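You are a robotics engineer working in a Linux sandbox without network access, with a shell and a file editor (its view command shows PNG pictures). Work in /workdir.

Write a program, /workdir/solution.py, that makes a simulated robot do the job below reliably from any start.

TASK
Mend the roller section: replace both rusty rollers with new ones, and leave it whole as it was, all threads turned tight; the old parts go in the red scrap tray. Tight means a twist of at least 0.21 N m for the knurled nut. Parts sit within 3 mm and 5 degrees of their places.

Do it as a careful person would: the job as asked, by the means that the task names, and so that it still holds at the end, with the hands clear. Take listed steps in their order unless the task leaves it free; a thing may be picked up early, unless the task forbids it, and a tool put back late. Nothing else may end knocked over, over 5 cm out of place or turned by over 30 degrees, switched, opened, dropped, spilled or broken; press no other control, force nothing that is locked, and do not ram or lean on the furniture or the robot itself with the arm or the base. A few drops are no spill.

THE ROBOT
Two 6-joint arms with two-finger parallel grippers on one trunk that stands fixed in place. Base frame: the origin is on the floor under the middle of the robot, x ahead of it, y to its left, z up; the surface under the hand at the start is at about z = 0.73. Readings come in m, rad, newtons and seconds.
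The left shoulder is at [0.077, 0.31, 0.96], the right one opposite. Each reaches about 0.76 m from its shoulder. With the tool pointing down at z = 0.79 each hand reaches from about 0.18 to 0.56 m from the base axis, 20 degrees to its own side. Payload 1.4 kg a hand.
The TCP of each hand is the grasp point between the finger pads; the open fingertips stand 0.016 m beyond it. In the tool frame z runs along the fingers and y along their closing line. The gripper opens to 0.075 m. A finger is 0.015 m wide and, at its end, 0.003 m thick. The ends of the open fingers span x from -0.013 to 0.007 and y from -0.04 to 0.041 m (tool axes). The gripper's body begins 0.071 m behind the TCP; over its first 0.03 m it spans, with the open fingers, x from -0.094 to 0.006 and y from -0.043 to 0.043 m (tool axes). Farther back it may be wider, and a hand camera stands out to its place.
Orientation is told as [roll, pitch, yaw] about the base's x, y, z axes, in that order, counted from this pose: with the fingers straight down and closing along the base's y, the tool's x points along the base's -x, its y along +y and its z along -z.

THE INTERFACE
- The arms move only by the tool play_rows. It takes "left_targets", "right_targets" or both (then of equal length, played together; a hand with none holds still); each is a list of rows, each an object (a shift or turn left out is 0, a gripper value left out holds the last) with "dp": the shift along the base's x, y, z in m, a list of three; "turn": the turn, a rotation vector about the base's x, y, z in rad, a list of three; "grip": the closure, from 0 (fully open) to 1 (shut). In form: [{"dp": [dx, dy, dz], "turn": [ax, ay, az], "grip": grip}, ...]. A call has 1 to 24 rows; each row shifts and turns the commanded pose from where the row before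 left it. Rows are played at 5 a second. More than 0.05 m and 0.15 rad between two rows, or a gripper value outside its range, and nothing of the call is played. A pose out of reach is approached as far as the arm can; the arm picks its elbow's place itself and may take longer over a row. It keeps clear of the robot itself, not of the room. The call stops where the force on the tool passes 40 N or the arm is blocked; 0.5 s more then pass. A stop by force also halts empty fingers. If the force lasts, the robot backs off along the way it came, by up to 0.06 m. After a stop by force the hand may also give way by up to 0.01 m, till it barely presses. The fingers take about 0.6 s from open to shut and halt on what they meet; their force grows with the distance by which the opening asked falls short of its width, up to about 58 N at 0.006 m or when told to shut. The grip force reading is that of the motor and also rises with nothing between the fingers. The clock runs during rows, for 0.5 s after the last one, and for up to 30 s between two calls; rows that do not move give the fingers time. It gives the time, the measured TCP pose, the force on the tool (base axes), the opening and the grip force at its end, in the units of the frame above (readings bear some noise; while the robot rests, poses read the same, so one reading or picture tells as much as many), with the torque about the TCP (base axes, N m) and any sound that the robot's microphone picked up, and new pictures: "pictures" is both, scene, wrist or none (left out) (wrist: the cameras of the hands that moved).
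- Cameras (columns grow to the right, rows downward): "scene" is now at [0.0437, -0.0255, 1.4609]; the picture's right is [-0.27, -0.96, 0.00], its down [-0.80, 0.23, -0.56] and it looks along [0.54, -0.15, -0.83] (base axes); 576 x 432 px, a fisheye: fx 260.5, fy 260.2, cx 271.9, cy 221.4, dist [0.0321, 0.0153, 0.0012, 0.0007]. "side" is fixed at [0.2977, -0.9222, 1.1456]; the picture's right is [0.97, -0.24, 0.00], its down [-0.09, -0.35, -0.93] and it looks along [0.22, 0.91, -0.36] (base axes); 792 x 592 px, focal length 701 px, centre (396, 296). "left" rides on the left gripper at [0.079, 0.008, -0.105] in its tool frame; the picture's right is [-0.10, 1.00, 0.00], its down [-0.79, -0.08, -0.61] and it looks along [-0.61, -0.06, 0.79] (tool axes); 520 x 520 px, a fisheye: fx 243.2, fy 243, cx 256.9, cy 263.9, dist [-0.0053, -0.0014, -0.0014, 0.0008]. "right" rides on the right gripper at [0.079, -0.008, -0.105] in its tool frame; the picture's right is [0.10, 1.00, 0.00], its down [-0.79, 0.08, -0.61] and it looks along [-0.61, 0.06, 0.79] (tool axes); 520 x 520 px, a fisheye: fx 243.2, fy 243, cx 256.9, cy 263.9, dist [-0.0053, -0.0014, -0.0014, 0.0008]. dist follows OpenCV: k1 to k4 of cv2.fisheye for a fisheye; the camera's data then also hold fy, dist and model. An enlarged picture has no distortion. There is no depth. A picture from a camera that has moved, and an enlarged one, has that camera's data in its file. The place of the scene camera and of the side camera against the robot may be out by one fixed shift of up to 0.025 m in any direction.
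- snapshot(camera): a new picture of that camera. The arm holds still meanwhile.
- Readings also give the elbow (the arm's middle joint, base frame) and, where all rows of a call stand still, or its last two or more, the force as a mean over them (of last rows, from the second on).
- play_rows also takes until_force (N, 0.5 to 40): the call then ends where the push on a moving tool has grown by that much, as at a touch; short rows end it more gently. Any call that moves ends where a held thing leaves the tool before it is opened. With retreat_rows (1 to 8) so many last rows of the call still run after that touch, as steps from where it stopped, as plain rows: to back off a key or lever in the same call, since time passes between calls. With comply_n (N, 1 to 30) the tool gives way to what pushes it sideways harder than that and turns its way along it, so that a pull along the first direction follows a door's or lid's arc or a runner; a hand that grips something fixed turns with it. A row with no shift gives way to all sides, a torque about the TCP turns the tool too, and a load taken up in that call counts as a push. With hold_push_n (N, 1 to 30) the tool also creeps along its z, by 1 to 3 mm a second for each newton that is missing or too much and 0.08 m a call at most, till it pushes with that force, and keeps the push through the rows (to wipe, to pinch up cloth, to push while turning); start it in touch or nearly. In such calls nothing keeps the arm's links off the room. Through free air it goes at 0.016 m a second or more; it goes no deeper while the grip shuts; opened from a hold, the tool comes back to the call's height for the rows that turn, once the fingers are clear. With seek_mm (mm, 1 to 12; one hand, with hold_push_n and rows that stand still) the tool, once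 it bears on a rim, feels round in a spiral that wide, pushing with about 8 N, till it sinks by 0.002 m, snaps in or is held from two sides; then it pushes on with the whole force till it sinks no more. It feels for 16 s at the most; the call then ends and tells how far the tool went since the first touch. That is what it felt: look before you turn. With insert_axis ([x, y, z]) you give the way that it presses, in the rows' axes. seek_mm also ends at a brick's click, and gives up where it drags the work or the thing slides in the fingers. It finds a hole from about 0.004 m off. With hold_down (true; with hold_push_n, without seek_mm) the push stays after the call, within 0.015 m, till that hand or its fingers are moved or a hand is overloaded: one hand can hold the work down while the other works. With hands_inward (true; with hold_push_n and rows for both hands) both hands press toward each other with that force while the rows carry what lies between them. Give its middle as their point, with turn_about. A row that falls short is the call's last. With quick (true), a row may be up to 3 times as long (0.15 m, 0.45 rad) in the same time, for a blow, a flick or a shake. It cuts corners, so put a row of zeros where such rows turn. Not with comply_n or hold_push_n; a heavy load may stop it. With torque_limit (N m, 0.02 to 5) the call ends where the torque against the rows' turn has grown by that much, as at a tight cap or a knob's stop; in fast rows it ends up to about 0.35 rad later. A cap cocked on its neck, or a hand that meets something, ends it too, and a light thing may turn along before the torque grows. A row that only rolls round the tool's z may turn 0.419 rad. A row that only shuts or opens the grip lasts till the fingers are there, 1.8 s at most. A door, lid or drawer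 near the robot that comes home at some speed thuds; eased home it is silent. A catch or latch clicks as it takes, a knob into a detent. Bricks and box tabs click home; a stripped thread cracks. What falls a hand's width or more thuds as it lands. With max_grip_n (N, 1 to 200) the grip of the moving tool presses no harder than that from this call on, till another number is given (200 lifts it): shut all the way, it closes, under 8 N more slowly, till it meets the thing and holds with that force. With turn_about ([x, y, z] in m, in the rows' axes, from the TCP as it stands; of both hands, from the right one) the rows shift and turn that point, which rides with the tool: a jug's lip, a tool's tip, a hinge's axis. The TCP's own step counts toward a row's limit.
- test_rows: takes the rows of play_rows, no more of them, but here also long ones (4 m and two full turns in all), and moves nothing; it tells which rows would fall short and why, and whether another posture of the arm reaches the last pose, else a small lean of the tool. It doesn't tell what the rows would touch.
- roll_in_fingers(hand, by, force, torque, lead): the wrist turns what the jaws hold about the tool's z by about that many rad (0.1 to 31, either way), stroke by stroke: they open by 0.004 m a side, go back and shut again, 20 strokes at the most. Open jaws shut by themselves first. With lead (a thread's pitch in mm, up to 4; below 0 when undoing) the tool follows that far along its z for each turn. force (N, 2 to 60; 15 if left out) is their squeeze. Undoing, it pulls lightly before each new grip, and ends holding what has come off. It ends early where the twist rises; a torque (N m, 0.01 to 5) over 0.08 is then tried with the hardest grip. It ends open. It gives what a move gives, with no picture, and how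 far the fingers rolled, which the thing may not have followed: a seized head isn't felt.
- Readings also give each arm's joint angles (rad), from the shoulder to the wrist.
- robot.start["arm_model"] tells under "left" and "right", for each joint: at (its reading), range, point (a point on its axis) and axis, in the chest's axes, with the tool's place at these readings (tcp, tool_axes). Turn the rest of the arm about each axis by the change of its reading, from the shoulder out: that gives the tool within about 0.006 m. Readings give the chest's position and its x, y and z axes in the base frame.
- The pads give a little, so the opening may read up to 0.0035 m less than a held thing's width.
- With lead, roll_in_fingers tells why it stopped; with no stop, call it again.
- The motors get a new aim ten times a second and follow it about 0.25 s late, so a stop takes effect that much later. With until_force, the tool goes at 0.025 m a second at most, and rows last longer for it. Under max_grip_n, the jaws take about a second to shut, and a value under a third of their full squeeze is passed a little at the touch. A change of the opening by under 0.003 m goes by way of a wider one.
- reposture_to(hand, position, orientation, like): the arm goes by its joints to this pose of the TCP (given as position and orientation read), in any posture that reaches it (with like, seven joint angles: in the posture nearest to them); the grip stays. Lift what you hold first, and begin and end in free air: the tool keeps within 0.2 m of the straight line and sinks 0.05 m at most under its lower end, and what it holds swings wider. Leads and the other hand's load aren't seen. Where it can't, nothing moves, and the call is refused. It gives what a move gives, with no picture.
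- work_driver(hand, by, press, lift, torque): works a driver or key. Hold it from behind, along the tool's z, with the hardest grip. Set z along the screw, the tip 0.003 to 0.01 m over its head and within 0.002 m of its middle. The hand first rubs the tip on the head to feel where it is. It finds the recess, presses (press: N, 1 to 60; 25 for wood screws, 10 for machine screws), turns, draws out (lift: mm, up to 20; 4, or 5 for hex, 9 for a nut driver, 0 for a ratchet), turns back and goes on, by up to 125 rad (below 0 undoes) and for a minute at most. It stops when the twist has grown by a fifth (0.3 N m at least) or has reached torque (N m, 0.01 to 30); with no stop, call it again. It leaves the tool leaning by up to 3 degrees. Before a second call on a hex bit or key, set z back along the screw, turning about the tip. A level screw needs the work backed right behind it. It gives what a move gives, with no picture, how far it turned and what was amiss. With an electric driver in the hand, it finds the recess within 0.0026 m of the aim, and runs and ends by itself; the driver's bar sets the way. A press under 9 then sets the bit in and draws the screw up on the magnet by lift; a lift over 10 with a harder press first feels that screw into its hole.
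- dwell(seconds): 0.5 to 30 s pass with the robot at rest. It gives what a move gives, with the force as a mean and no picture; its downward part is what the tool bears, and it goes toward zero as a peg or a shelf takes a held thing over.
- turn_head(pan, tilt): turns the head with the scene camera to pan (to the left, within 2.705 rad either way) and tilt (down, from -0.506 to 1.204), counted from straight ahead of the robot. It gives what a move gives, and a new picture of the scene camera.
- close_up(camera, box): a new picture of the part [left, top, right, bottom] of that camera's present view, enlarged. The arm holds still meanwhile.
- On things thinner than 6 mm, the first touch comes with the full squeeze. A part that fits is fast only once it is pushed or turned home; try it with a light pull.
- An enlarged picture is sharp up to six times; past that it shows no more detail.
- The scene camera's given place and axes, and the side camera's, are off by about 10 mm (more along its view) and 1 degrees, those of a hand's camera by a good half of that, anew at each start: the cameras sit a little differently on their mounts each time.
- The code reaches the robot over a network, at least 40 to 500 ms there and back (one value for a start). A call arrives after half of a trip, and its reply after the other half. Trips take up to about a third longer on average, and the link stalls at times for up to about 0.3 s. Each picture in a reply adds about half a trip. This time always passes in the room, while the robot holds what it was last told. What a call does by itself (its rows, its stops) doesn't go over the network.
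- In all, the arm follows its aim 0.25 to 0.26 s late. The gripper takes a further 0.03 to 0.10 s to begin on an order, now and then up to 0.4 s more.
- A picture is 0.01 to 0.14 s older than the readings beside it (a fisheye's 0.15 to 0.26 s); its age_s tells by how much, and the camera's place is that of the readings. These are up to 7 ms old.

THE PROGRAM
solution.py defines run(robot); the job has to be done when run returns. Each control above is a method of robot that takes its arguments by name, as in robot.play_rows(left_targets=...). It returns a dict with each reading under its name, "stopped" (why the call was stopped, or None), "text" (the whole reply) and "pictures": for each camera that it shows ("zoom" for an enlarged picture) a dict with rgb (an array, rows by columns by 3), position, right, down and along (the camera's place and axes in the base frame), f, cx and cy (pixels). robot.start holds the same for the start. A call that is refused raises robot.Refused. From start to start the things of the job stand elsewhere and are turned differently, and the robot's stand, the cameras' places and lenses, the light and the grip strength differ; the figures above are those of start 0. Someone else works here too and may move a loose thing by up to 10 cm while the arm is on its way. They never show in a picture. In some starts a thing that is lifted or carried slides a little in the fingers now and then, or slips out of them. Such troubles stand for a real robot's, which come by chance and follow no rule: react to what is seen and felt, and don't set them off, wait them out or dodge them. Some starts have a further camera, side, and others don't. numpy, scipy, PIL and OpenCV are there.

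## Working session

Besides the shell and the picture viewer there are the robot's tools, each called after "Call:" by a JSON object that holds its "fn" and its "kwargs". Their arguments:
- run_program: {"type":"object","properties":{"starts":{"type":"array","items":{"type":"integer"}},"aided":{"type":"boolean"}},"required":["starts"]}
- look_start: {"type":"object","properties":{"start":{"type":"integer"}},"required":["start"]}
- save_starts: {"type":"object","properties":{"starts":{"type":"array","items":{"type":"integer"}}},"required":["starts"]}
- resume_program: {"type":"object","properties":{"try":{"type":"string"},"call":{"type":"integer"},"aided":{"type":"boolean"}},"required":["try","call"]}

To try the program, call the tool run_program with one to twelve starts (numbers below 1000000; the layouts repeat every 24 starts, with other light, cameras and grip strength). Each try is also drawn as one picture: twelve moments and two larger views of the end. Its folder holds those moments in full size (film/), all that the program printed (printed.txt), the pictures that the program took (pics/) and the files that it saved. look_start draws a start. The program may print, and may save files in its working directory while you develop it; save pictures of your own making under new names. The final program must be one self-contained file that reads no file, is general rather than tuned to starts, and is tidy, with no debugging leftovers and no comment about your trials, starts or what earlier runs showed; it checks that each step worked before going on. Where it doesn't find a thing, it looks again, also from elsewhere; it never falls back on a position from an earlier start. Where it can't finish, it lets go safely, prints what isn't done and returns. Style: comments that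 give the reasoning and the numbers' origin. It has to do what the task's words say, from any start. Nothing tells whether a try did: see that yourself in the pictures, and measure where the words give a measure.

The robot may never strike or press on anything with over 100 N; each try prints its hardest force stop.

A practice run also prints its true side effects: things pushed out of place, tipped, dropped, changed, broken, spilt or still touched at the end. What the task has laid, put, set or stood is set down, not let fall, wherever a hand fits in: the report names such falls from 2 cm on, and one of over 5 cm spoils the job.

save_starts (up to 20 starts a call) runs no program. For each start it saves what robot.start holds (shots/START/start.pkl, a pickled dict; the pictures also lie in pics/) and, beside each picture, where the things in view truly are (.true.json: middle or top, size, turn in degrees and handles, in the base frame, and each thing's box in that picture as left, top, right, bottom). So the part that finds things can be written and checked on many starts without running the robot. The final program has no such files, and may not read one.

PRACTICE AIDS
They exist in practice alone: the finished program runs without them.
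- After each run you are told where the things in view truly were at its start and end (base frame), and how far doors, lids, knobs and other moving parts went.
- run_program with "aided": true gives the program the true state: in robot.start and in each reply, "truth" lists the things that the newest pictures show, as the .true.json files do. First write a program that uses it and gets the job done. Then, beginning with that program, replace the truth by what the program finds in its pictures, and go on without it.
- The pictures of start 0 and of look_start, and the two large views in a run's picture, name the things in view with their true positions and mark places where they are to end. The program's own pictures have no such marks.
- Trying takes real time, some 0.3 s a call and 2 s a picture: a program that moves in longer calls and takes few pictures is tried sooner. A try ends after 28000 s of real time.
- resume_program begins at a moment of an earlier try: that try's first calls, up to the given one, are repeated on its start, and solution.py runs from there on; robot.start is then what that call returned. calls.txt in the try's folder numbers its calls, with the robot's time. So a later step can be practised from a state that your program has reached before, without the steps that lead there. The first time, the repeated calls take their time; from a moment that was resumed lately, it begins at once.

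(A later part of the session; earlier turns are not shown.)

View /workdir/tmp/m0.png

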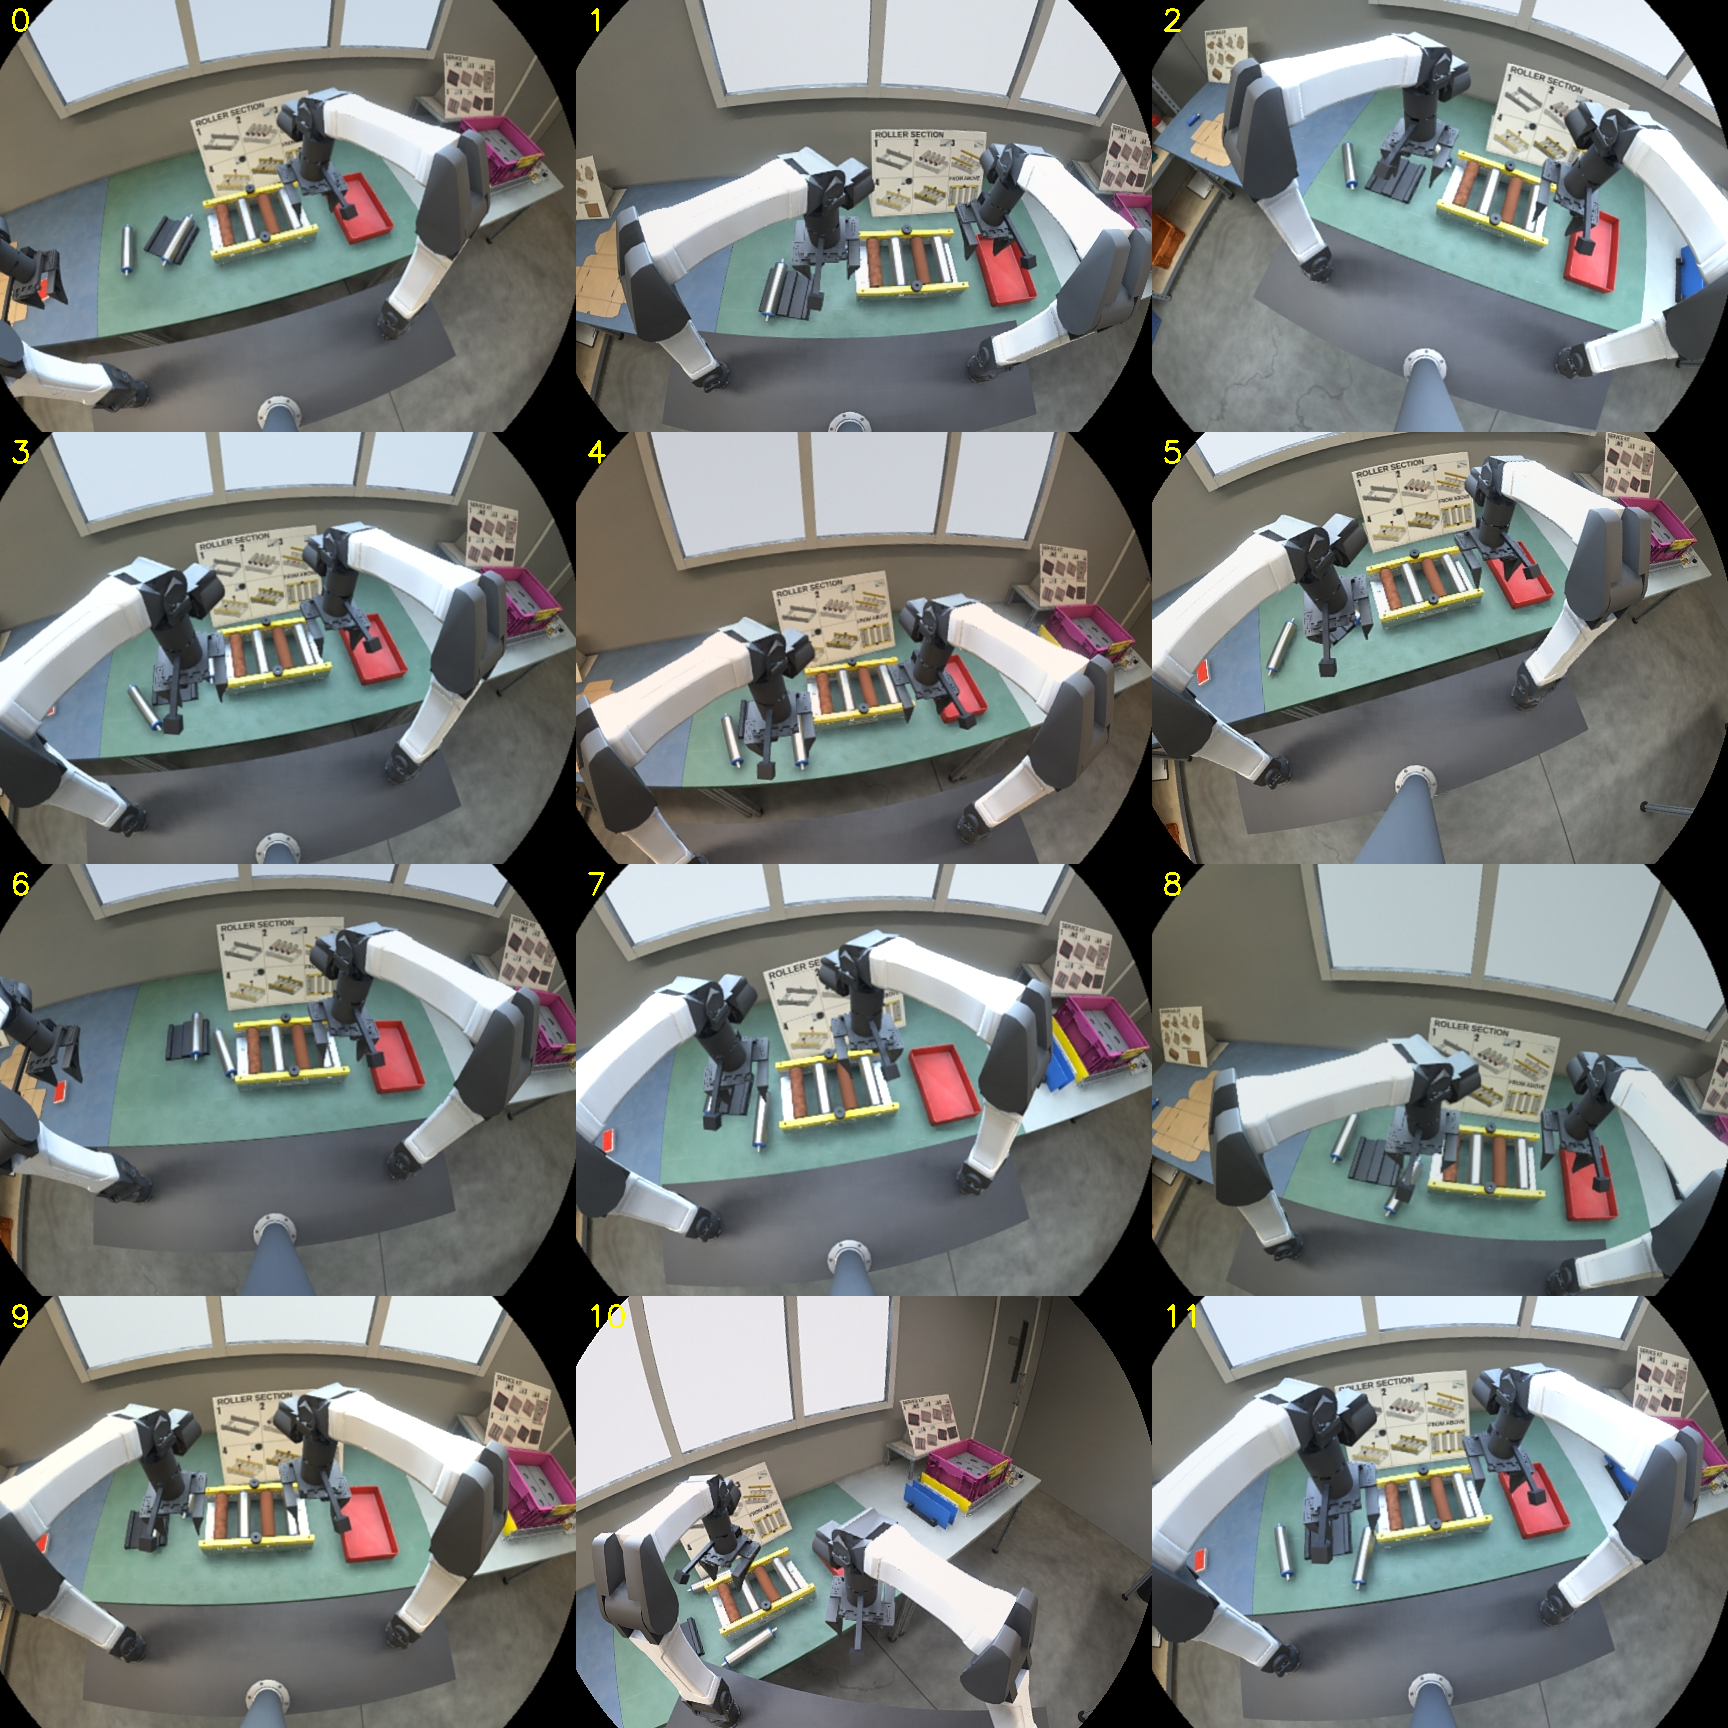

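View /workdir/tmp/m1.png

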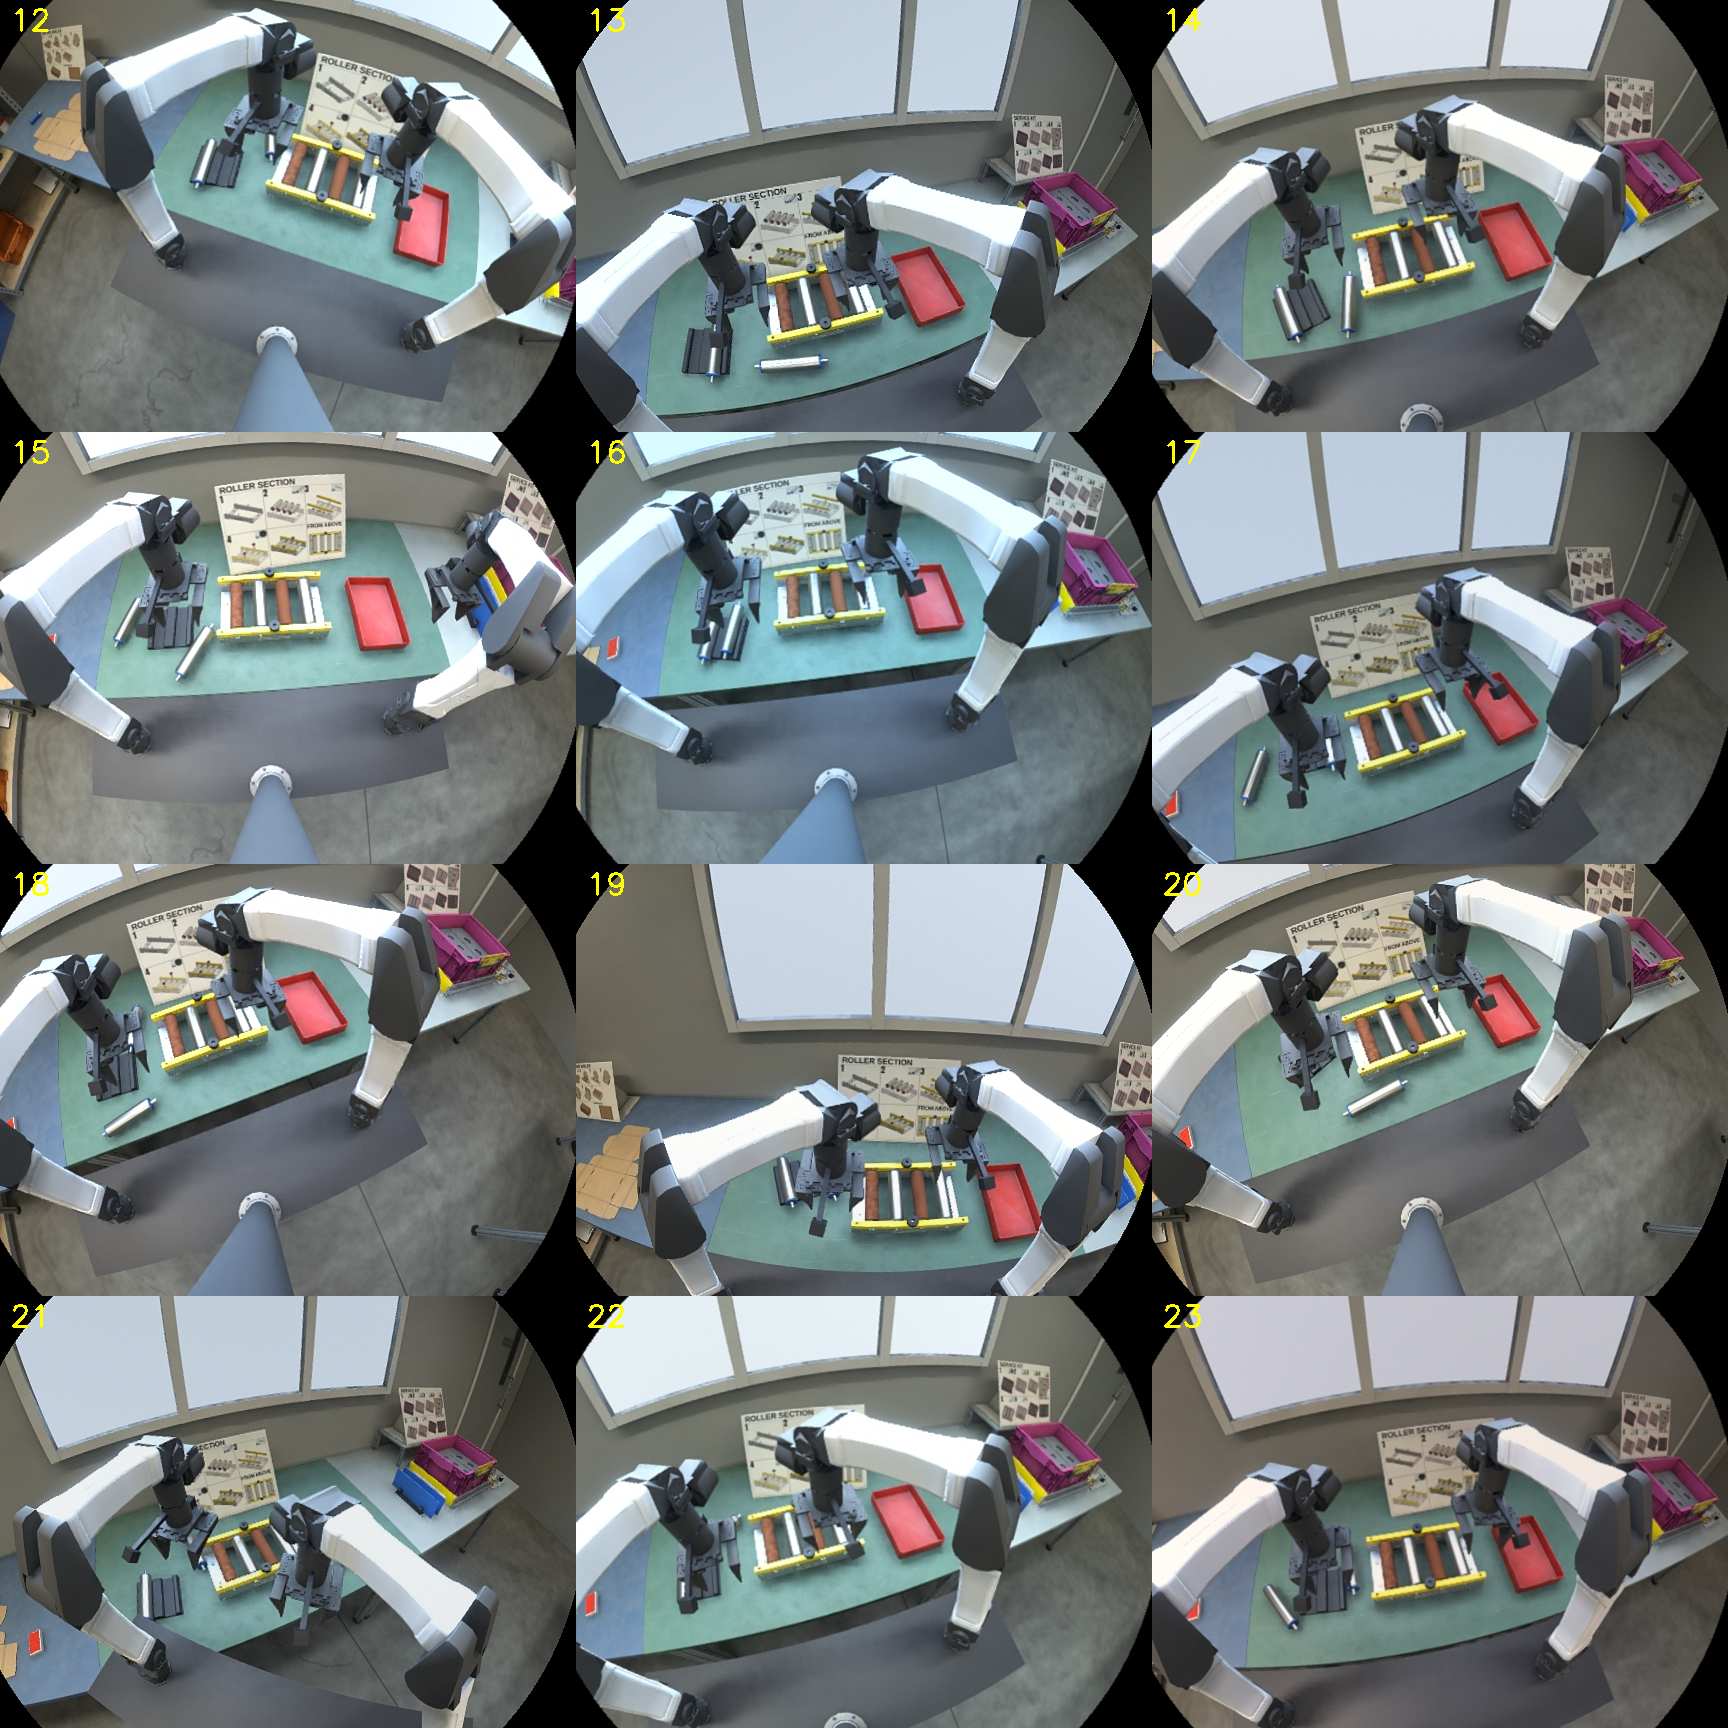

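```bash
cd /workdir; cat > solution.py <<'EOF'
import numpy as np, cv2
def sv(n,r,k='zoom'):
    p=r['pictures'][k]
    cv2.imwrite(n+'.png',p['rgb'][:,:,::-1]); print(n,{a:(b.shape if a=='rgb' else b) for a,b in p.items()})
def run(robot):
    print(robot.start.keys()); print(robot.start.get('truth'))
    print([a for a in dir(robot) if not a.startswith('_')])
    r=robot.close_up(camera='side',box=[480,100,792,334]); sv('z_leaf1',r); print(r['text'])
    r=robot.close_up(camera='side',box=[470,220,760,438]); sv('z_leaf2',r)
    r=robot.close_up(camera='side',box=[300,230,540,410]); sv('z_frame',r)
    r=robot.close_up(camera='side',box=[300,265,400,365]); sv('z_frame2',r)
    r=robot.close_up(camera='side',box=[430,250,540,360]); sv('z_frame3',r)
    r=robot.close_up(camera='right',box=[200,170,430,330]); sv('z_right',r)
    r=robot.play_rows(right_targets=[{'dp':[0,-0.04,0.0]}]*6,pictures='both'); print(r['text'])
    r=robot.close_up(camera='scene',box=[180,85,320,205]); sv('z_leaf3',r)
    r=robot.close_up(camera='scene',box=[195,170,325,275]); sv('z_frame4',r)
EOF
```

```text
(no output)
```

Call:
{"fn": "run_program", "kwargs": {"starts": [0], "aided": true}}

```text
start 0: the program ran to its end; ended at 3 s after 9 calls; force stops 0; side effects: none; picture: runs/003_start0/film.png
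truly, at the start (base frame, m): steel roller middle [0.521, 0.363, 0.75], turned -90.0 degrees; steel roller middle [0.495, -0.055, 0.774], turned -90.0 degrees; steel roller middle [0.502, 0.174, 0.758], turned -125.0 degrees; steel roller middle [0.495, -0.195, 0.774], turned -90.0 degrees; guide bar middle [0.402, -0.09, 0.789], turned -90.0 degrees; guide bar middle [0.588, -0.09, 0.789], turned -90.0 degrees; knurled nut middle [0.402, -0.09, 0.808], turned -90.0 degrees; knurled nut middle [0.588, -0.09, 0.808], turned -90.0 degrees; rusty roller middle [0.495, 0.015, 0.774], turned -90.0 degrees; rusty roller middle [0.495, -0.125, 0.774], turned -90.0 degrees; red scrap tray top [0.465, -0.425, 0.733], turned -90.0 degrees; scrap tray middle [0.465, -0.425, 0.752], turned -90.0 degrees; spare reflector middle [0.445, 0.735, 0.739], turned 10.0 degrees; roller cradle middle [0.523, 0.204, 0.74], turned -125.0 degrees; leaflet middle [0.747, -0.168, 0.863], turned -82.0 degrees
truly, at the end (base frame, m): steel roller middle [0.521, 0.363, 0.75], turned -90.0 degrees; steel roller middle [0.495, -0.055, 0.774], turned -90.0 degrees; steel roller middle [0.502, 0.174, 0.758], turned -125.0 degrees; steel roller middle [0.495, -0.195, 0.774], turned -90.0 degrees; guide bar middle [0.402, -0.09, 0.789], turned -90.0 degrees; guide bar middle [0.588, -0.09, 0.789], turned -90.0 degrees; knurled nut middle [0.402, -0.09, 0.808], turned -90.0 degrees; knurled nut middle [0.588, -0.09, 0.808], turned -90.0 degrees; rusty roller middle [0.495, 0.015, 0.774], turned -90.0 degrees; rusty roller middle [0.495, -0.125, 0.774], turned -90.0 degrees; red scrap tray top [0.465, -0.425, 0.733], turned -90.0 degrees; scrap tray middle [0.465, -0.425, 0.752], turned -90.0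 degrees; spare reflector middle [0.445, 0.735, 0.739], turned 10.0 degrees; roller cradle middle [0.523, 0.204, 0.74], turned -125.0 degrees
: -198.7, 'cy': 206.4, 'age_s': 0.119, 'rgb': (592, 792, 3)}
z_frame {'position': array([ 0.2977, -0.9222,  1.1456]), 'right': array([ 0.9719, -0.2353,  0.    ]), 'down': array([-0.0853, -0.3522, -0.932 ]), 'along': array([ 0.2193,  0.9059, -0.3623]), 'f': 2305.3, 'cx': 317.1, 'cy': 217.1, 'age_s': 0.122, 'rgb': (592, 792, 3)}
z_frame2 {'position': array([ 0.2977, -0.9222,  1.1456]), 'right': array([ 0.9719, -0.2353,  0.    ]), 'down': array([-0.0853, -0.3522, -0.932 ]), 'along': array([ 0.2193,  0.9059, -0.3623]), 'f': 4149.5, 'cx': 668.3, 'cy': 183.5, 'age_s': 0.125, 'rgb': (592, 792, 3)}
z_frame3 {'position': array([ 0.2977, -0.9222,  1.1456]), 'right': array([ 0.9719, -0.2353,  0.    ]), 'down': array([-0.0853, -0.3522, -0.932 ]), 'along': array([ 0.2193,  0.9059, -0.3623]), 'f': 3772.3, 'cx': -83.0, 'cy': 247.6, 'age_s': 0.117, 'rgb': (592, 792, 3)}
z_right {'position': array([ 0.2607, -0.2108,  1.0828]), 'right': array([-0.1055,  0.9943,  0.0151]), 'down': array([0.7876, 0.0744, 0.6117]), 'along': array([ 0.6071,  0.0765, -0.791 ]), 'f': 440.1, 'cx': 110.7, 'cy': 295.5, 'age_s': 0.195, 'rgb': (520, 520, 3)}
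time: 2.8
left_position: [0.2724, 0.4499, 0.9769]
left_orientation: [0.002, 0.0, 0.014]
left_contact_force: [-0.6, -0.7, 0.2]
left_torque: [0.03, -0.01, 0.0]
left_grip_width: 0.0747
left_gripper_force: 0.0
left_joint angles: [-0.531, 0.094, 0.0, 1.738, 1.307, 1.571, -0.517]
left_elbow: [0.0991, 0.3228, 1.2239]
right_position: [0.3385, -0.4377, 0.9787]
right_orientation: [0.003, -0.007, -0.026]
right_contact_force: [-2.4, 0.9, -1.2]
right_torque: [0.06, -0.05, -0.05]
right_grip_width: 0.0751
right_gripper_force: 0.0
right_joint angles: [-0.41, 0.3, 0.0, 1.484, 1.354, 1.564, -0.382]
right_elbow: [0.1499, -0.3376, 1.2099]
right joints allow a turn about the tool's z of: [2.618, -1.571]
chest position: [-0.0001, -0.0002, 0.96]
chest axes: [[1.0, 0.0, 0.0], [0.0, 1.0, 0.0001], [0.0, -0.0001, 1.0]]
head pan, tilt: [-0.276, 0.979]
z_leaf3 {'position': array([ 0.0437, -0.0255,  1.4609]), 'right': array([-0.2731, -0.962 ,  0.    ]), 'down': array([-0.7988,  0.2268, -0.5572]), 'along': array([ 0.536 , -0.1521, -0.8304]), 'f': 952.9, 'cx': 381.9, 'cy': 601.6, 'age_s': 0.156, 'rgb': (576, 576, 3)}
z_frame4 {'position': array([ 0.0437, -0.0255,  1.4609]), 'right': array([-0.273, -0.962,  0.   ]), 'down': array([-0.7988,  0.2267, -0.5572]), 'along': array([ 0.536 , -0.1521, -0.8304]), 'f': 1114.9, 'cx': 342.6, 'cy': 282.8, 'age_s': 0.159, 'rgb': (576, 576, 3)}
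```

```bash
cd /workdir; ls -R runs/003_start0; head -c 3000 runs/003_start0/printed.txt; cat runs/003_start0/calls.txt
```

```text
runs/003_start0:
calls.txt
film
film.png
pics
printed.txt
solution.py
z_frame.png
z_frame2.png
z_frame3.png
z_frame4.png
z_leaf1.png
z_leaf2.png
z_leaf3.png
z_right.png

runs/003_start0/film:
00_0s.png
01_0s.png
02_0s.png
03_3s.png
04_3s.png
05_3s.png
06_3s.png
07_3s.png
08_3s.png
09_3s.png
10_3s.png
11_3s.png

runs/003_start0/pics:
000_left.json
000_left.png
000_right.json
000_right.png
000_scene.json
000_scene.png
000_side.json
000_side.png
001_zoom.json
001_zoom.png
002_zoom.json
002_zoom.png
003_zoom.json
003_zoom.png
004_zoom.json
004_zoom.png
005_zoom.json
005_zoom.png
006_zoom.json
006_zoom.png
007_right.json
007_right.png
007_scene.json
007_scene.png
008_zoom.json
008_zoom.png
009_zoom.json
009_zoom.png
dict_keys(['stopped', 'text', 'time', 'left_position', 'left_orientation', 'left_contact_force', 'left_torque', 'left_grip_width', 'left_gripper_force', 'left_joint angles', 'left_elbow', 'right_position', 'right_orientation', 'right_contact_force', 'right_torque', 'right_grip_width', 'right_gripper_force', 'right_joint angles', 'right_elbow', 'chest position', 'chest axes', 'head pan, tilt', 'truth', 'pictures', 'arm_model'])
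[{'name': 'steel roller', 'centre': [0.521, 0.363, 0.75], 'size': [0.04, 0.2, 0.04], 'yaw': -90.0, 'tilt': 0, 'foot_top_z': [0.73, 0.77]}, {'name': 'steel roller', 'centre': [0.495, -0.055, 0.774], 'size': [0.04, 0.2, 0.04], 'yaw': -90.0, 'tilt': 0, 'foot_top_z': [0.754, 0.794]}, {'name': 'steel roller', 'centre': [0.502, 0.174, 0.758], 'size': [0.04, 0.2, 0.04], 'yaw': -125.0, 'tilt': 0, 'foot_top_z': [0.738, 0.778]}, {'name': 'steel roller', 'centre': [0.495, -0.195, 0.774], 'size': [0.04, 0.2, 0.04], 'yaw': -90.0, 'tilt': 0, 'foot_top_z': [0.754, 0.794]}, {'name': 'guide bar', 'centre': [0.402, -0.09, 0.789], 'size': [0.32, 0.016, 0.018], 'yaw': -90.0, 'tilt': 0, 'foot_top_z': [0.78, 0.798]}, {'name': 'guide bar', 'centre': [0.588, -0.09, 0.789], 'size': [0.32, 0.016, 0.018], 'yaw': -90.0, 'tilt': 0, 'foot_top_z': [0.78, 0.798]}, {'name': 'knurled nut', 'centre': [0.402, -0.09, 0.808], 'size': [0.03, 0.03, 0.021], 'yaw': -90.0, 'tilt': 0, 'foot_top_z': [0.798, 0.819]}, {'name': 'knurled nut', 'centre': [0.588, -0.09, 0.808], 'size': [0.03, 0.03, 0.021], 'yaw': -90.0, 'tilt': 0, 'foot_top_z': [0.798, 0.819]}, {'name': 'rusty roller', 'centre': [0.495, 0.015, 0.774], 'size': [0.04, 0.2, 0.04], 'yaw': -90.0, 'tilt': 0, 'foot_top_z': [0.754, 0.794]}, {'name': 'rusty roller', 'centre': [0.495, -0.125, 0.774], 'size': [0.04, 0.2, 0.04], 'yaw': -90.0, 'tilt': 0, 'foot_top_z': [0.754, 0.794]}, {'name': 'red scrap tray', 'top': [0.465, -0.425, 0.733], 'size': [0.148, 0.238], 'yaw': -90.0}, {'name': 'scrap tray', 'centre': [0.465, -0.425, 0.752], 'size': [0.16, 0.25, 0.045], 'yaw': -90.0, 'tilt': 0, 'foot_top_z': [0.73, 0.775]}, {'name': 'spare reflector', 'centre': [0.445, 0.735, 0.739], 'size': [0.082, 0.052, 0.018], 'yaw': 10.0, 'tilt': 0, 'foot_top_z': [0.73, 0.748]}, {'name':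 'roller cradle', 'centre': [0.523, 0.204, 0.74], 'size': [0.15, 0.14, 0.02], 'yaw': -125.0, 'tilt': 0, 'foot_top_z': [0.73, 0.75]}, {'name': 'leaflet', 'centre': [0.747, -0.168, 0.863], 'size': [0.42, 0.193, 0.265], 'yaw': -82.0, 'tilt': 0, 'foot_top_z': [0.73, 0.995]}]
['Refused', 'start']
z_leaf1 {'position': array([ 0.2977, -0.9222,  1.1456]), 'right': array([ 0.9719, -0.2353,  0.    ]), 'down': array([-0.0853, -0.3522, -0.932 ]), 'along': array([ 0.2193,  0.9059, -0.3623]), 'f': 1773.3, 'cx': -209.8, 'cy': 495.9, 'age_s': 0.117, 'rgb': (592, 792, 3)}
2.53 times; it has an f, cx and cy of its own
z_leaf2 {'position': array([ 0.2977, -0.9222,  1.1456]), 'right': array([ 0.9719, -0.2353,  0.    ]), 'down': array([-0.0853, -0.3522, -0.932 ]), 'along': ar1 0.1 s close_up
2 0.3 s close_up
3 0.4 s close_up
4 0.6 s close_up
5 0.8 s close_up
6 0.9 s close_up
7 2.8 s play_rows
8 3.0 s close_up
9 3.2 s close_up
```

View /workdir/runs/003_start0/z_leaf1.png

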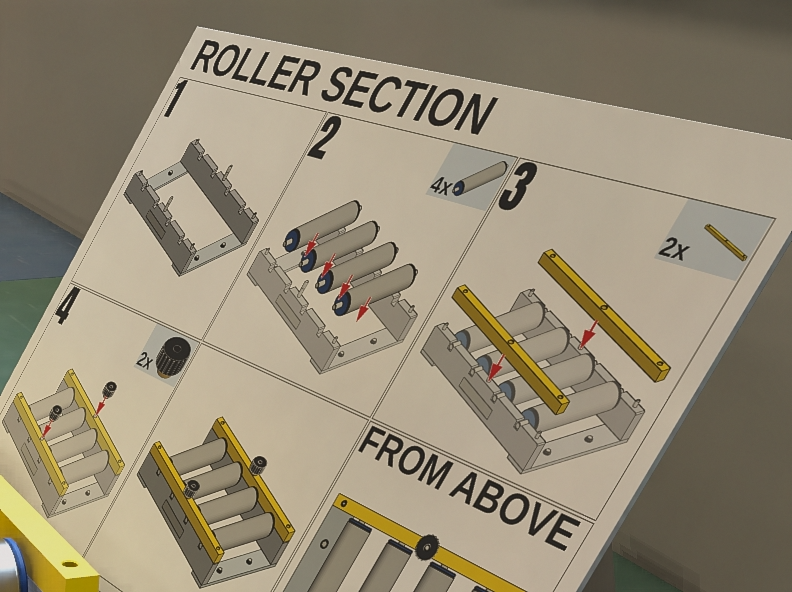

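View /workdir/runs/003_start0/z_leaf3.png

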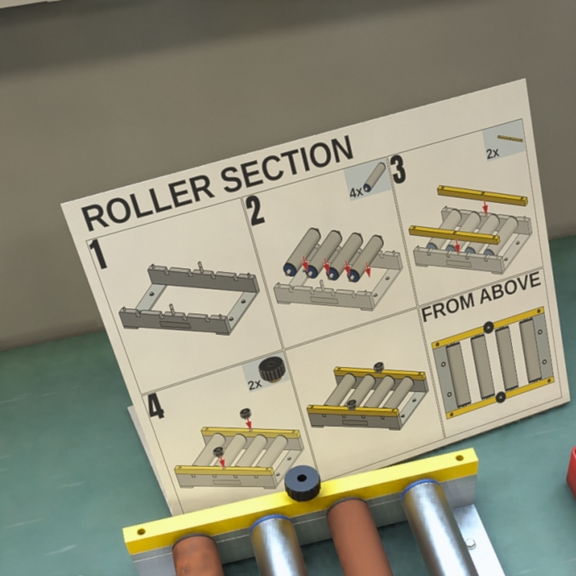

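View /workdir/runs/003_start0/z_frame.png

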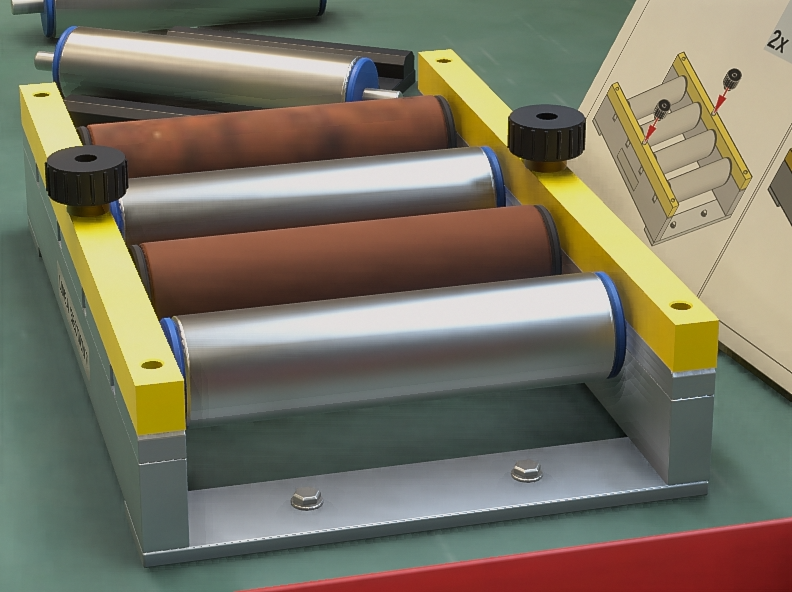

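View /workdir/runs/003_start0/z_frame4.png

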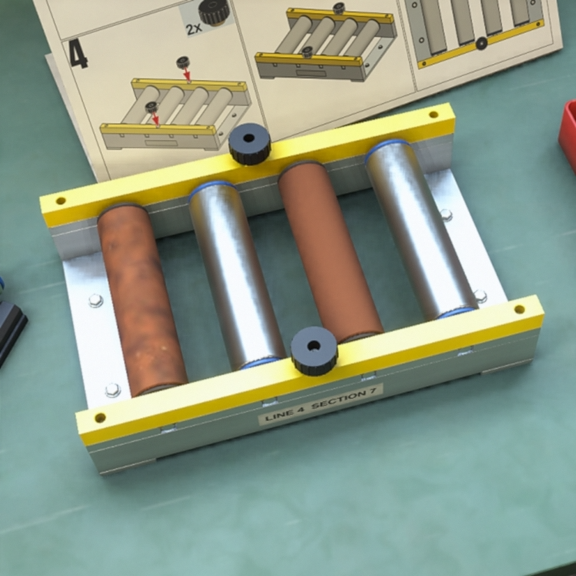

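View /workdir/runs/003_start0/z_right.png

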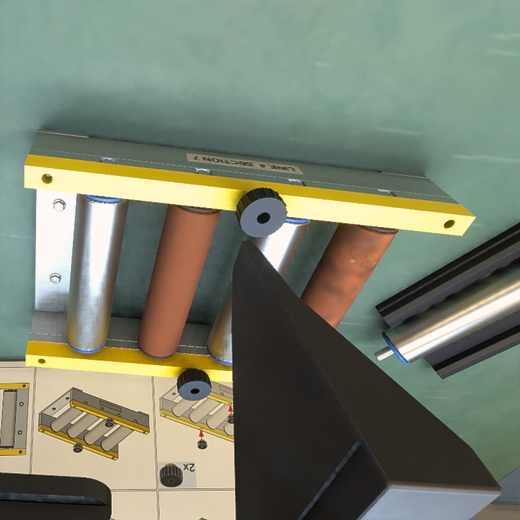

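View /workdir/runs/003_start0/z_frame3.png

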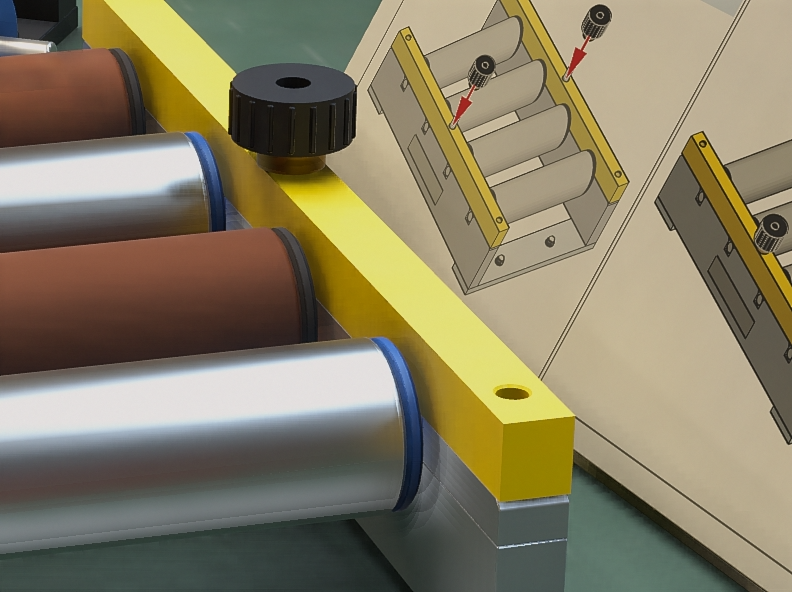

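```bash
cd /workdir; mkdir -p dev; cat > dev/kin0.py <<'EOF'
import numpy as np, pickle
from scipy.spatial.transform import Rotation as Rot
def rotv(v): return Rot.from_rotvec(v).as_matrix()
R0=np.diag([-1.,1,-1])
class Kin:
    def __init__(s,m,chest=(0,0,0.96)):
        k=[i for i in range(7) if m['range'][i][1]>m['range'][i][0]]
        s.k=k
        s.at=np.array(m['at'])[k]; s.rng=np.array(m['range'])[k]
        s.pt=np.array(m['point'])[k]+chest; s.ax=np.array(m['axis'])[k]; s.ax/=np.linalg.norm(s.ax,axis=1)[:,None]
        s.p0=np.array(m['tcp'])+chest; s.R0=np.array(m['tool_axes'])
    def fk(s,q,T=False):
        R=np.eye(3); t=np.zeros(3); P=[];A=[]
        for i in range(6):
            P.append(R@s.pt[i]+t);A.append(R@s.ax[i])
            Ri=rotv(s.ax[i]*(q[i]-s.at[i])); t=t+R@(s.pt[i]-Ri@s.pt[i]); R=R@Ri
        p=R@s.p0+t; P=np.array(P);A=np.array(A)
        J=np.vstack([np.cross(A,p-P).T,A.T])
        return p,R@(s.R0.T if not T else s.R0),J,P
    def ik(s,p,R,q):
        q=np.array(q,float)
        for it in range(60):
            pp,RR,J,_=s.fk(q)
            e=np.r_[p-pp,Rot.from_matrix(R@RR.T).as_rotvec()]
            if np.abs(e).max()<1e-5: break
            W=np.array([1,1,1,.3,.3,.3])
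            Jw=J*W[:,None]
            d=np.linalg.solve(Jw.T@Jw+1e-4*np.eye(6),Jw.T@(e*W)); d*=min(1,0.4/np.abs(d).max())
            q=np.clip(q+d,s.rng[:,0],s.rng[:,1])
        return q,np.linalg.norm(e[:3]),np.linalg.norm(e[3:])
if __name__=='__main__':
    np.set_printoptions(precision=4,suppress=True,linewidth=150)
    s0=pickle.load(open('shots/0/start.pkl','rb'))
    for h in ('left','right'):
        K=Kin(s0['arm_model'][h])
        print(h,'zero',K.fk(np.array([0,0,np.pi/2,np.pi/2,np.pi/2,0])))
        for n in (1,5,10,15,21):
            s=pickle.load(open(f'shots/{n}/start.pkl','rb'))
            q=np.array(s[h+'_joint angles'])[K.k]
            p,R,J,_=K.fk(q)
            Rr=Rot.from_euler('xyz',s[h+'_orientation']).as_matrix()@R0
            print(n,p-s[h+'_position'],Rot.from_matrix(R@Rr.T).as_rotvec())
    # reach map for the far nut
    K=Kin(s0['arm_model']['right'])
    for nut in [(0.638,-0.14),(0.588,-0.04),(0.538,0.01),(0.538,-0.14),(0.488,-0.04),(0.488,-0.19),(0.302,-0.19),(0.302,-0.04)]:
        print(nut)
        for lean in (-40,-30,-20,-10,0,10,20,25,30,35,40,45,50):
            row=''
            for yaw in range(-180,181,10):
                R=rotv([0,0,np.radians(yaw)])@rotv([0,-np.radians(lean),0])@R0
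                az=np.arctan2(nut[1]+.3,nut[0]-.06)
                q,e1,e2=K.ik(np.r_[nut,0.815],R,[az,0.8,1.2,1.0,1.57,np.clip(az-np.radians(yaw),-2,2)])
                row+='.' if e1>1e-3 or e2>5e-3 else ('#' if q[2]>0.45 else '+')
            print('%4d'%lean,row)
EOF
time python3 dev/kin0.py
```

```text
left zero (array([0.281 , 0.3   , 1.0437]), array([[-1.    , -0.0001,  0.    ],
       [-0.0001,  1.    ,  0.    ],
       [-0.    ,  0.    , -1.    ]]), array([[ 0.    ,  0.0837, -0.1803, -0.2403, -0.    ,  0.    ],
       [-0.221 ,  0.    , -0.    , -0.    ,  0.1663, -0.044 ],
       [ 0.    , -0.2009, -0.201 ,  0.044 , -0.    , -0.    ],
       [ 0.    , -0.    , -0.    , -0.    ,  1.    , -0.    ],
       [ 0.    ,  1.    ,  1.    ,  1.    ,  0.    , -0.    ],
       [-1.    ,  0.    ,  0.    , -0.    , -0.    ,  1.    ]]), array([[0.06  , 0.3   , 0.9191],
       [0.08  , 0.3   , 0.96  ],
       [0.08  , 0.2999, 1.224 ],
       [0.325 , 0.3   , 1.284 ],
       [0.3645, 0.3   , 1.21  ],
       [0.325 , 0.3   , 1.1747]]))
1 [ 0.0001  0.0002 -0.    ] [ 0.0011 -0.      0.0002]
5 [-0.0002 -0.0003  0.0001] [-0.0001  0.0013  0.0001]
10 [-0.0003  0.0004  0.0002] [ 0.0011 -0.0003  0.0001]
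15 [-0.0001  0.0001 -0.    ] [0.0023 0.001  0.0001]
21 [ 0.0002 -0.0001 -0.0005] [-0.0014  0.0011  0.0011]
right zero (array([ 0.2811, -0.3   ,  1.0437]), array([[-1.    ,  0.    , -0.0001],
       [-0.    ,  1.    , -0.    ],
       [ 0.    ,  0.0001, -1.    ]]), array([[-0.    ,  0.0837, -0.1802, -0.2403, -0.    ,  0.    ],
       [ 0.2211, -0.    ,  0.    ,  0.    , -0.1663,  0.044 ],
       [ 0.    , -0.2011, -0.201 ,  0.044 , -0.0001, -0.    ],
       [ 0.    ,  0.    ,  0.    ,  0.    , -1.    , -0.0001],
       [ 0.    ,  1.    ,  1.    ,  1.    ,  0.    , -0.    ],
       [ 1.    ,  0.    , -0.    , -0.    ,  0.0001, -1.    ]]), array([[ 0.06  , -0.3   ,  0.9191],
       [ 0.08  , -0.3   ,  0.96  ],
       [ 0.08  , -0.3   ,  1.224 ],
       [ 0.325 , -0.3   ,  1.284 ],
       [ 0.3645, -0.3   ,  1.21  ],
       [ 0.325 , -0.3   ,  1.1747]]))
1 [-0.0004  0.0002  0.0001] [0.0005 0.0007 0.002 ]
5 [-0.     -0.0002 -0.0001] [-0.0002  0.0006  0.    ]
10 [0.0005 0.0001 0.    ] [-0.0001 -0.0017 -0.0007]
15 [-0.0004  0.0002 -0.0002] [-0.0001  0.0008  0.001 ]
21 [0.0006 0.0001 0.0003] [-0.0001 -0.0007 -0.001 ]
(0.638, -0.14)
 -40 ................................#....
 -30 .......#........................#....
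 -20 .....................................
 -10 .....................................
   0 .....................................
  10 .....................................
  20 .....................................
  25 .....................................
  30 .................######..............
  35 ...............+########+............
  40 ...............##########............
  45 ..............############...........
  50 ..............############...........
(0.588, -0.04)
 -40 .........#......................+#...
 -30 .........+.......................#...
 -20 .................................+...
 -10 .....................................
   0 .....................................
  10 .....................................
  20 .....................................
  25 ...................++++..............
  30 .................########+...........
  35 ................##########+..........
  40 ...............############..........
  45 ...............############..........
  50 ...............#############.........
(0.538, 0.01)
 -40 .........##......................#...
 -30 .........##......................#...
 -20 .........#+......................#...
 -10 .........+...........................
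   0 .....................................
  10 .....................................
  20 .....................+...............
  25 .................+########+..........
  30 ................###########+.........
  35 ...............+############.........
  40 ...............#############+........
  45 ...............##############........
  50 ...............##############........
(0.538, -0.14)
 -40 ........###..................+###....
 -30 ........###+.................####....
 -20 ........####.................####....
 -10 ........####+...............#####....
   0 ........######+...........+######....
  10 ........########################.....
  20 .........#######################.....
  25 ..........#####################......
  30 ..........####################.......
  35 ...........###################.......
  40 ...........###################.......
  45 ...........##################........
  50 ...........##################........
(0.488, -0.04)
 -40 .........####..................###...
 -30 .........####.................####...
 -20 .........####.................####...
 -10 .........#####...............#####...
   0 .........#######...........+######...
  10 ..........########################...
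  20 ..........#######################....
  25 ...........#####################.....
  30 ............####################.....
  35 ............###################......
  40 ............###################......
  45 ............###################......
  50 .............##################......
(0.488, -0.19)
 -40 .......#####................#####....
 -30 .......######..............######....
 -20 .......########..........########....
 -10 .......############..############....
   0 ........########################.....
  10 ........########################.....
  20 ........#######################......
  25 .........######################......
  30 .........######################......
  35 .........######################......
  40 ..........####################.......
  45 ..........####################.......
  50 ..........####################.......
(0.302, -0.19)
 -40 .......############################..
 -30 .......############################..
 -20 .......############################..
 -10 ........##########################...
   0 ........##########################...
  10 .........########################....
  20 ..........######################.....
  25 ..........######################.....
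  30 ..........######################.....
  35 ...........####################......
  40 ...........####################......
  45 ............##################.......
  50 ............##################.......
(0.302, -0.04)
 -40 ..........########..........#########
 -30 ..........##########......###########
 -20 ..........##########################.
 -10 ..........##########################.
   0 ...........#########################.
  10 ...........########################..
  20 ............#######################..
  25 ............######################...
  30 ............######################...
  35 .............#####################...
  40 .............####################....
  45 .............####################....
  50 ..............###################....
real	0m30.455s
user	0m30.416s
sys	0m0.144s
```

```bash
cd /workdir; cat > dev/base0.py <<'EOF'
import numpy as np, cv2, pickle, time
from scipy.spatial.transform import Rotation as Rot
np.set_printoptions(precision=4,suppress=True,linewidth=170)
def rotv(v): return Rot.from_rotvec(v).as_matrix()
def vrot(R): return Rot.from_matrix(R).as_rotvec()
R0=np.diag([-1.,1,-1])
def tool(yaw,lean): return rotv([0,0,np.radians(yaw)])@rotv([0,-np.radians(lean),0])@R0
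LOG=[]
class Rb:
    def __init__(s,robot):
        s.r=robot; s.last=robot.start; s.n=0
        s.cmd={h:s.pose(h) for h in ('left','right')}
    def pose(s,h): return np.array(s.last[h+'_position']),Rot.from_euler('xyz',s.last[h+'_orientation']).as_matrix()@R0
    def call(s,name,tag='',**k):
        r=getattr(s.r,name)(**k); s.n+=1
        if 'left_position' in r: s.last=r
        LOG.append(dict(n=s.n,name=name,tag=tag,args=k,cmd={h:(v[0].copy(),v[1].copy()) for h,v in s.cmd.items()},r={a:b for a,b in r.items() if a!='pictures'},pics={c:{a:b for a,b in p.items() if a!='rgb'} for c,p in r.get('pictures',{}).items()}))
        return r
    def rows(s,h,p,R,n=None,grip=None,step=0.03,pad=0):
        p0,Rc=s.cmd[h]; d=np.array(p)-p0; w=vrot(R@Rc.T)
        n=n or max(1,int(np.ceil(max(np.linalg.norm(d)/step,np.linalg.norm(w)/0.12))))
        rows=[{'dp':(d/n).tolist(),'turn':(w/n).tolist()} for _ in range(n)]+[{'dp':[0,0,0]} for _ in range(pad)]
        if grip is not None:
            for r in rows: r['grip']=grip
        s.cmd[h]=(np.array(p,float),R)
        return rows
    def go(s,h,p,R,n=None,grip=None,step=0.03,pad=0,tag='',**k):
        rows=s.rows(h,p,R,n,grip,step,pad)
        for i in range(0,len(rows),24):
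            r=s.call('play_rows',tag,**{h+'_targets':rows[i:i+24]},**k)
        s.show(h,tag); return r
    def show(s,h,tag=''):
        p,R=s.pose(h); r=s.last
        print(s.n,tag,'t',r['time'],'p',p,'err',np.round((p-s.cmd[h][0])*1e3,1),np.round(np.degrees(vrot(R@s.cmd[h][1].T)),1),'F',r[h+'_contact_force'],'T',r[h+'_torque'],'w',r[h+'_grip_width'],r['stopped'] or '')
    def snap(s,c,tag=''): return s.call('snapshot',tag,camera=c)
    def zoom(s,c,box,tag=''): return s.call('close_up',tag,camera=c,box=box)
    def save(s): pickle.dump(dict(start={a:b for a,b in s.r.start.items() if a!='pictures'},log=LOG),open('log.pkl','wb'))
EOF
cat > dev/e1.py <<'EOF'
def run(robot):
    b=Rb(robot); h='right'
    b.go('left',[0.27,0.42,0.98],tool(0,0))
    p=np.array([0.40,-0.19,0.90]); R=tool(15,20)
    b.go(h,p,R)
    for i in range(2): b.go(h,p,R,n=3,tag='still')
    for ax in range(3):
        for sg in (1,)*5+(-1,)*9+(1,)*4:
            p=p+np.eye(3)[ax]*sg*0.0015
            b.go(h,p,R,n=1,tag='step%d'%ax)
    print(b.last['text'])
    for lean in (0,20,35):
        b.go(h,[0.488,-0.19,0.86],tool(10,lean)); b.snap(h,'far%d'%lean)
    b.snap('side'); b.snap('scene')
    b.go(h,[0.302,-0.19,0.86],tool(10,0)); b.snap(h,'near0')
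    b.go(h,[0.302,-0.19,0.86],tool(10,0),grip=1,n=4); b.snap(h,'near0shut')
    b.go(h,[0.302,-0.19,0.86],tool(10,0),grip=0.6,n=4); b.snap(h,'near0half')
    b.zoom(h,[200,200,320,320])
    b.snap('side')
    b.save()
EOF
cat dev/base0.py dev/e1.py > solution.py
```

```text
(no output)
```

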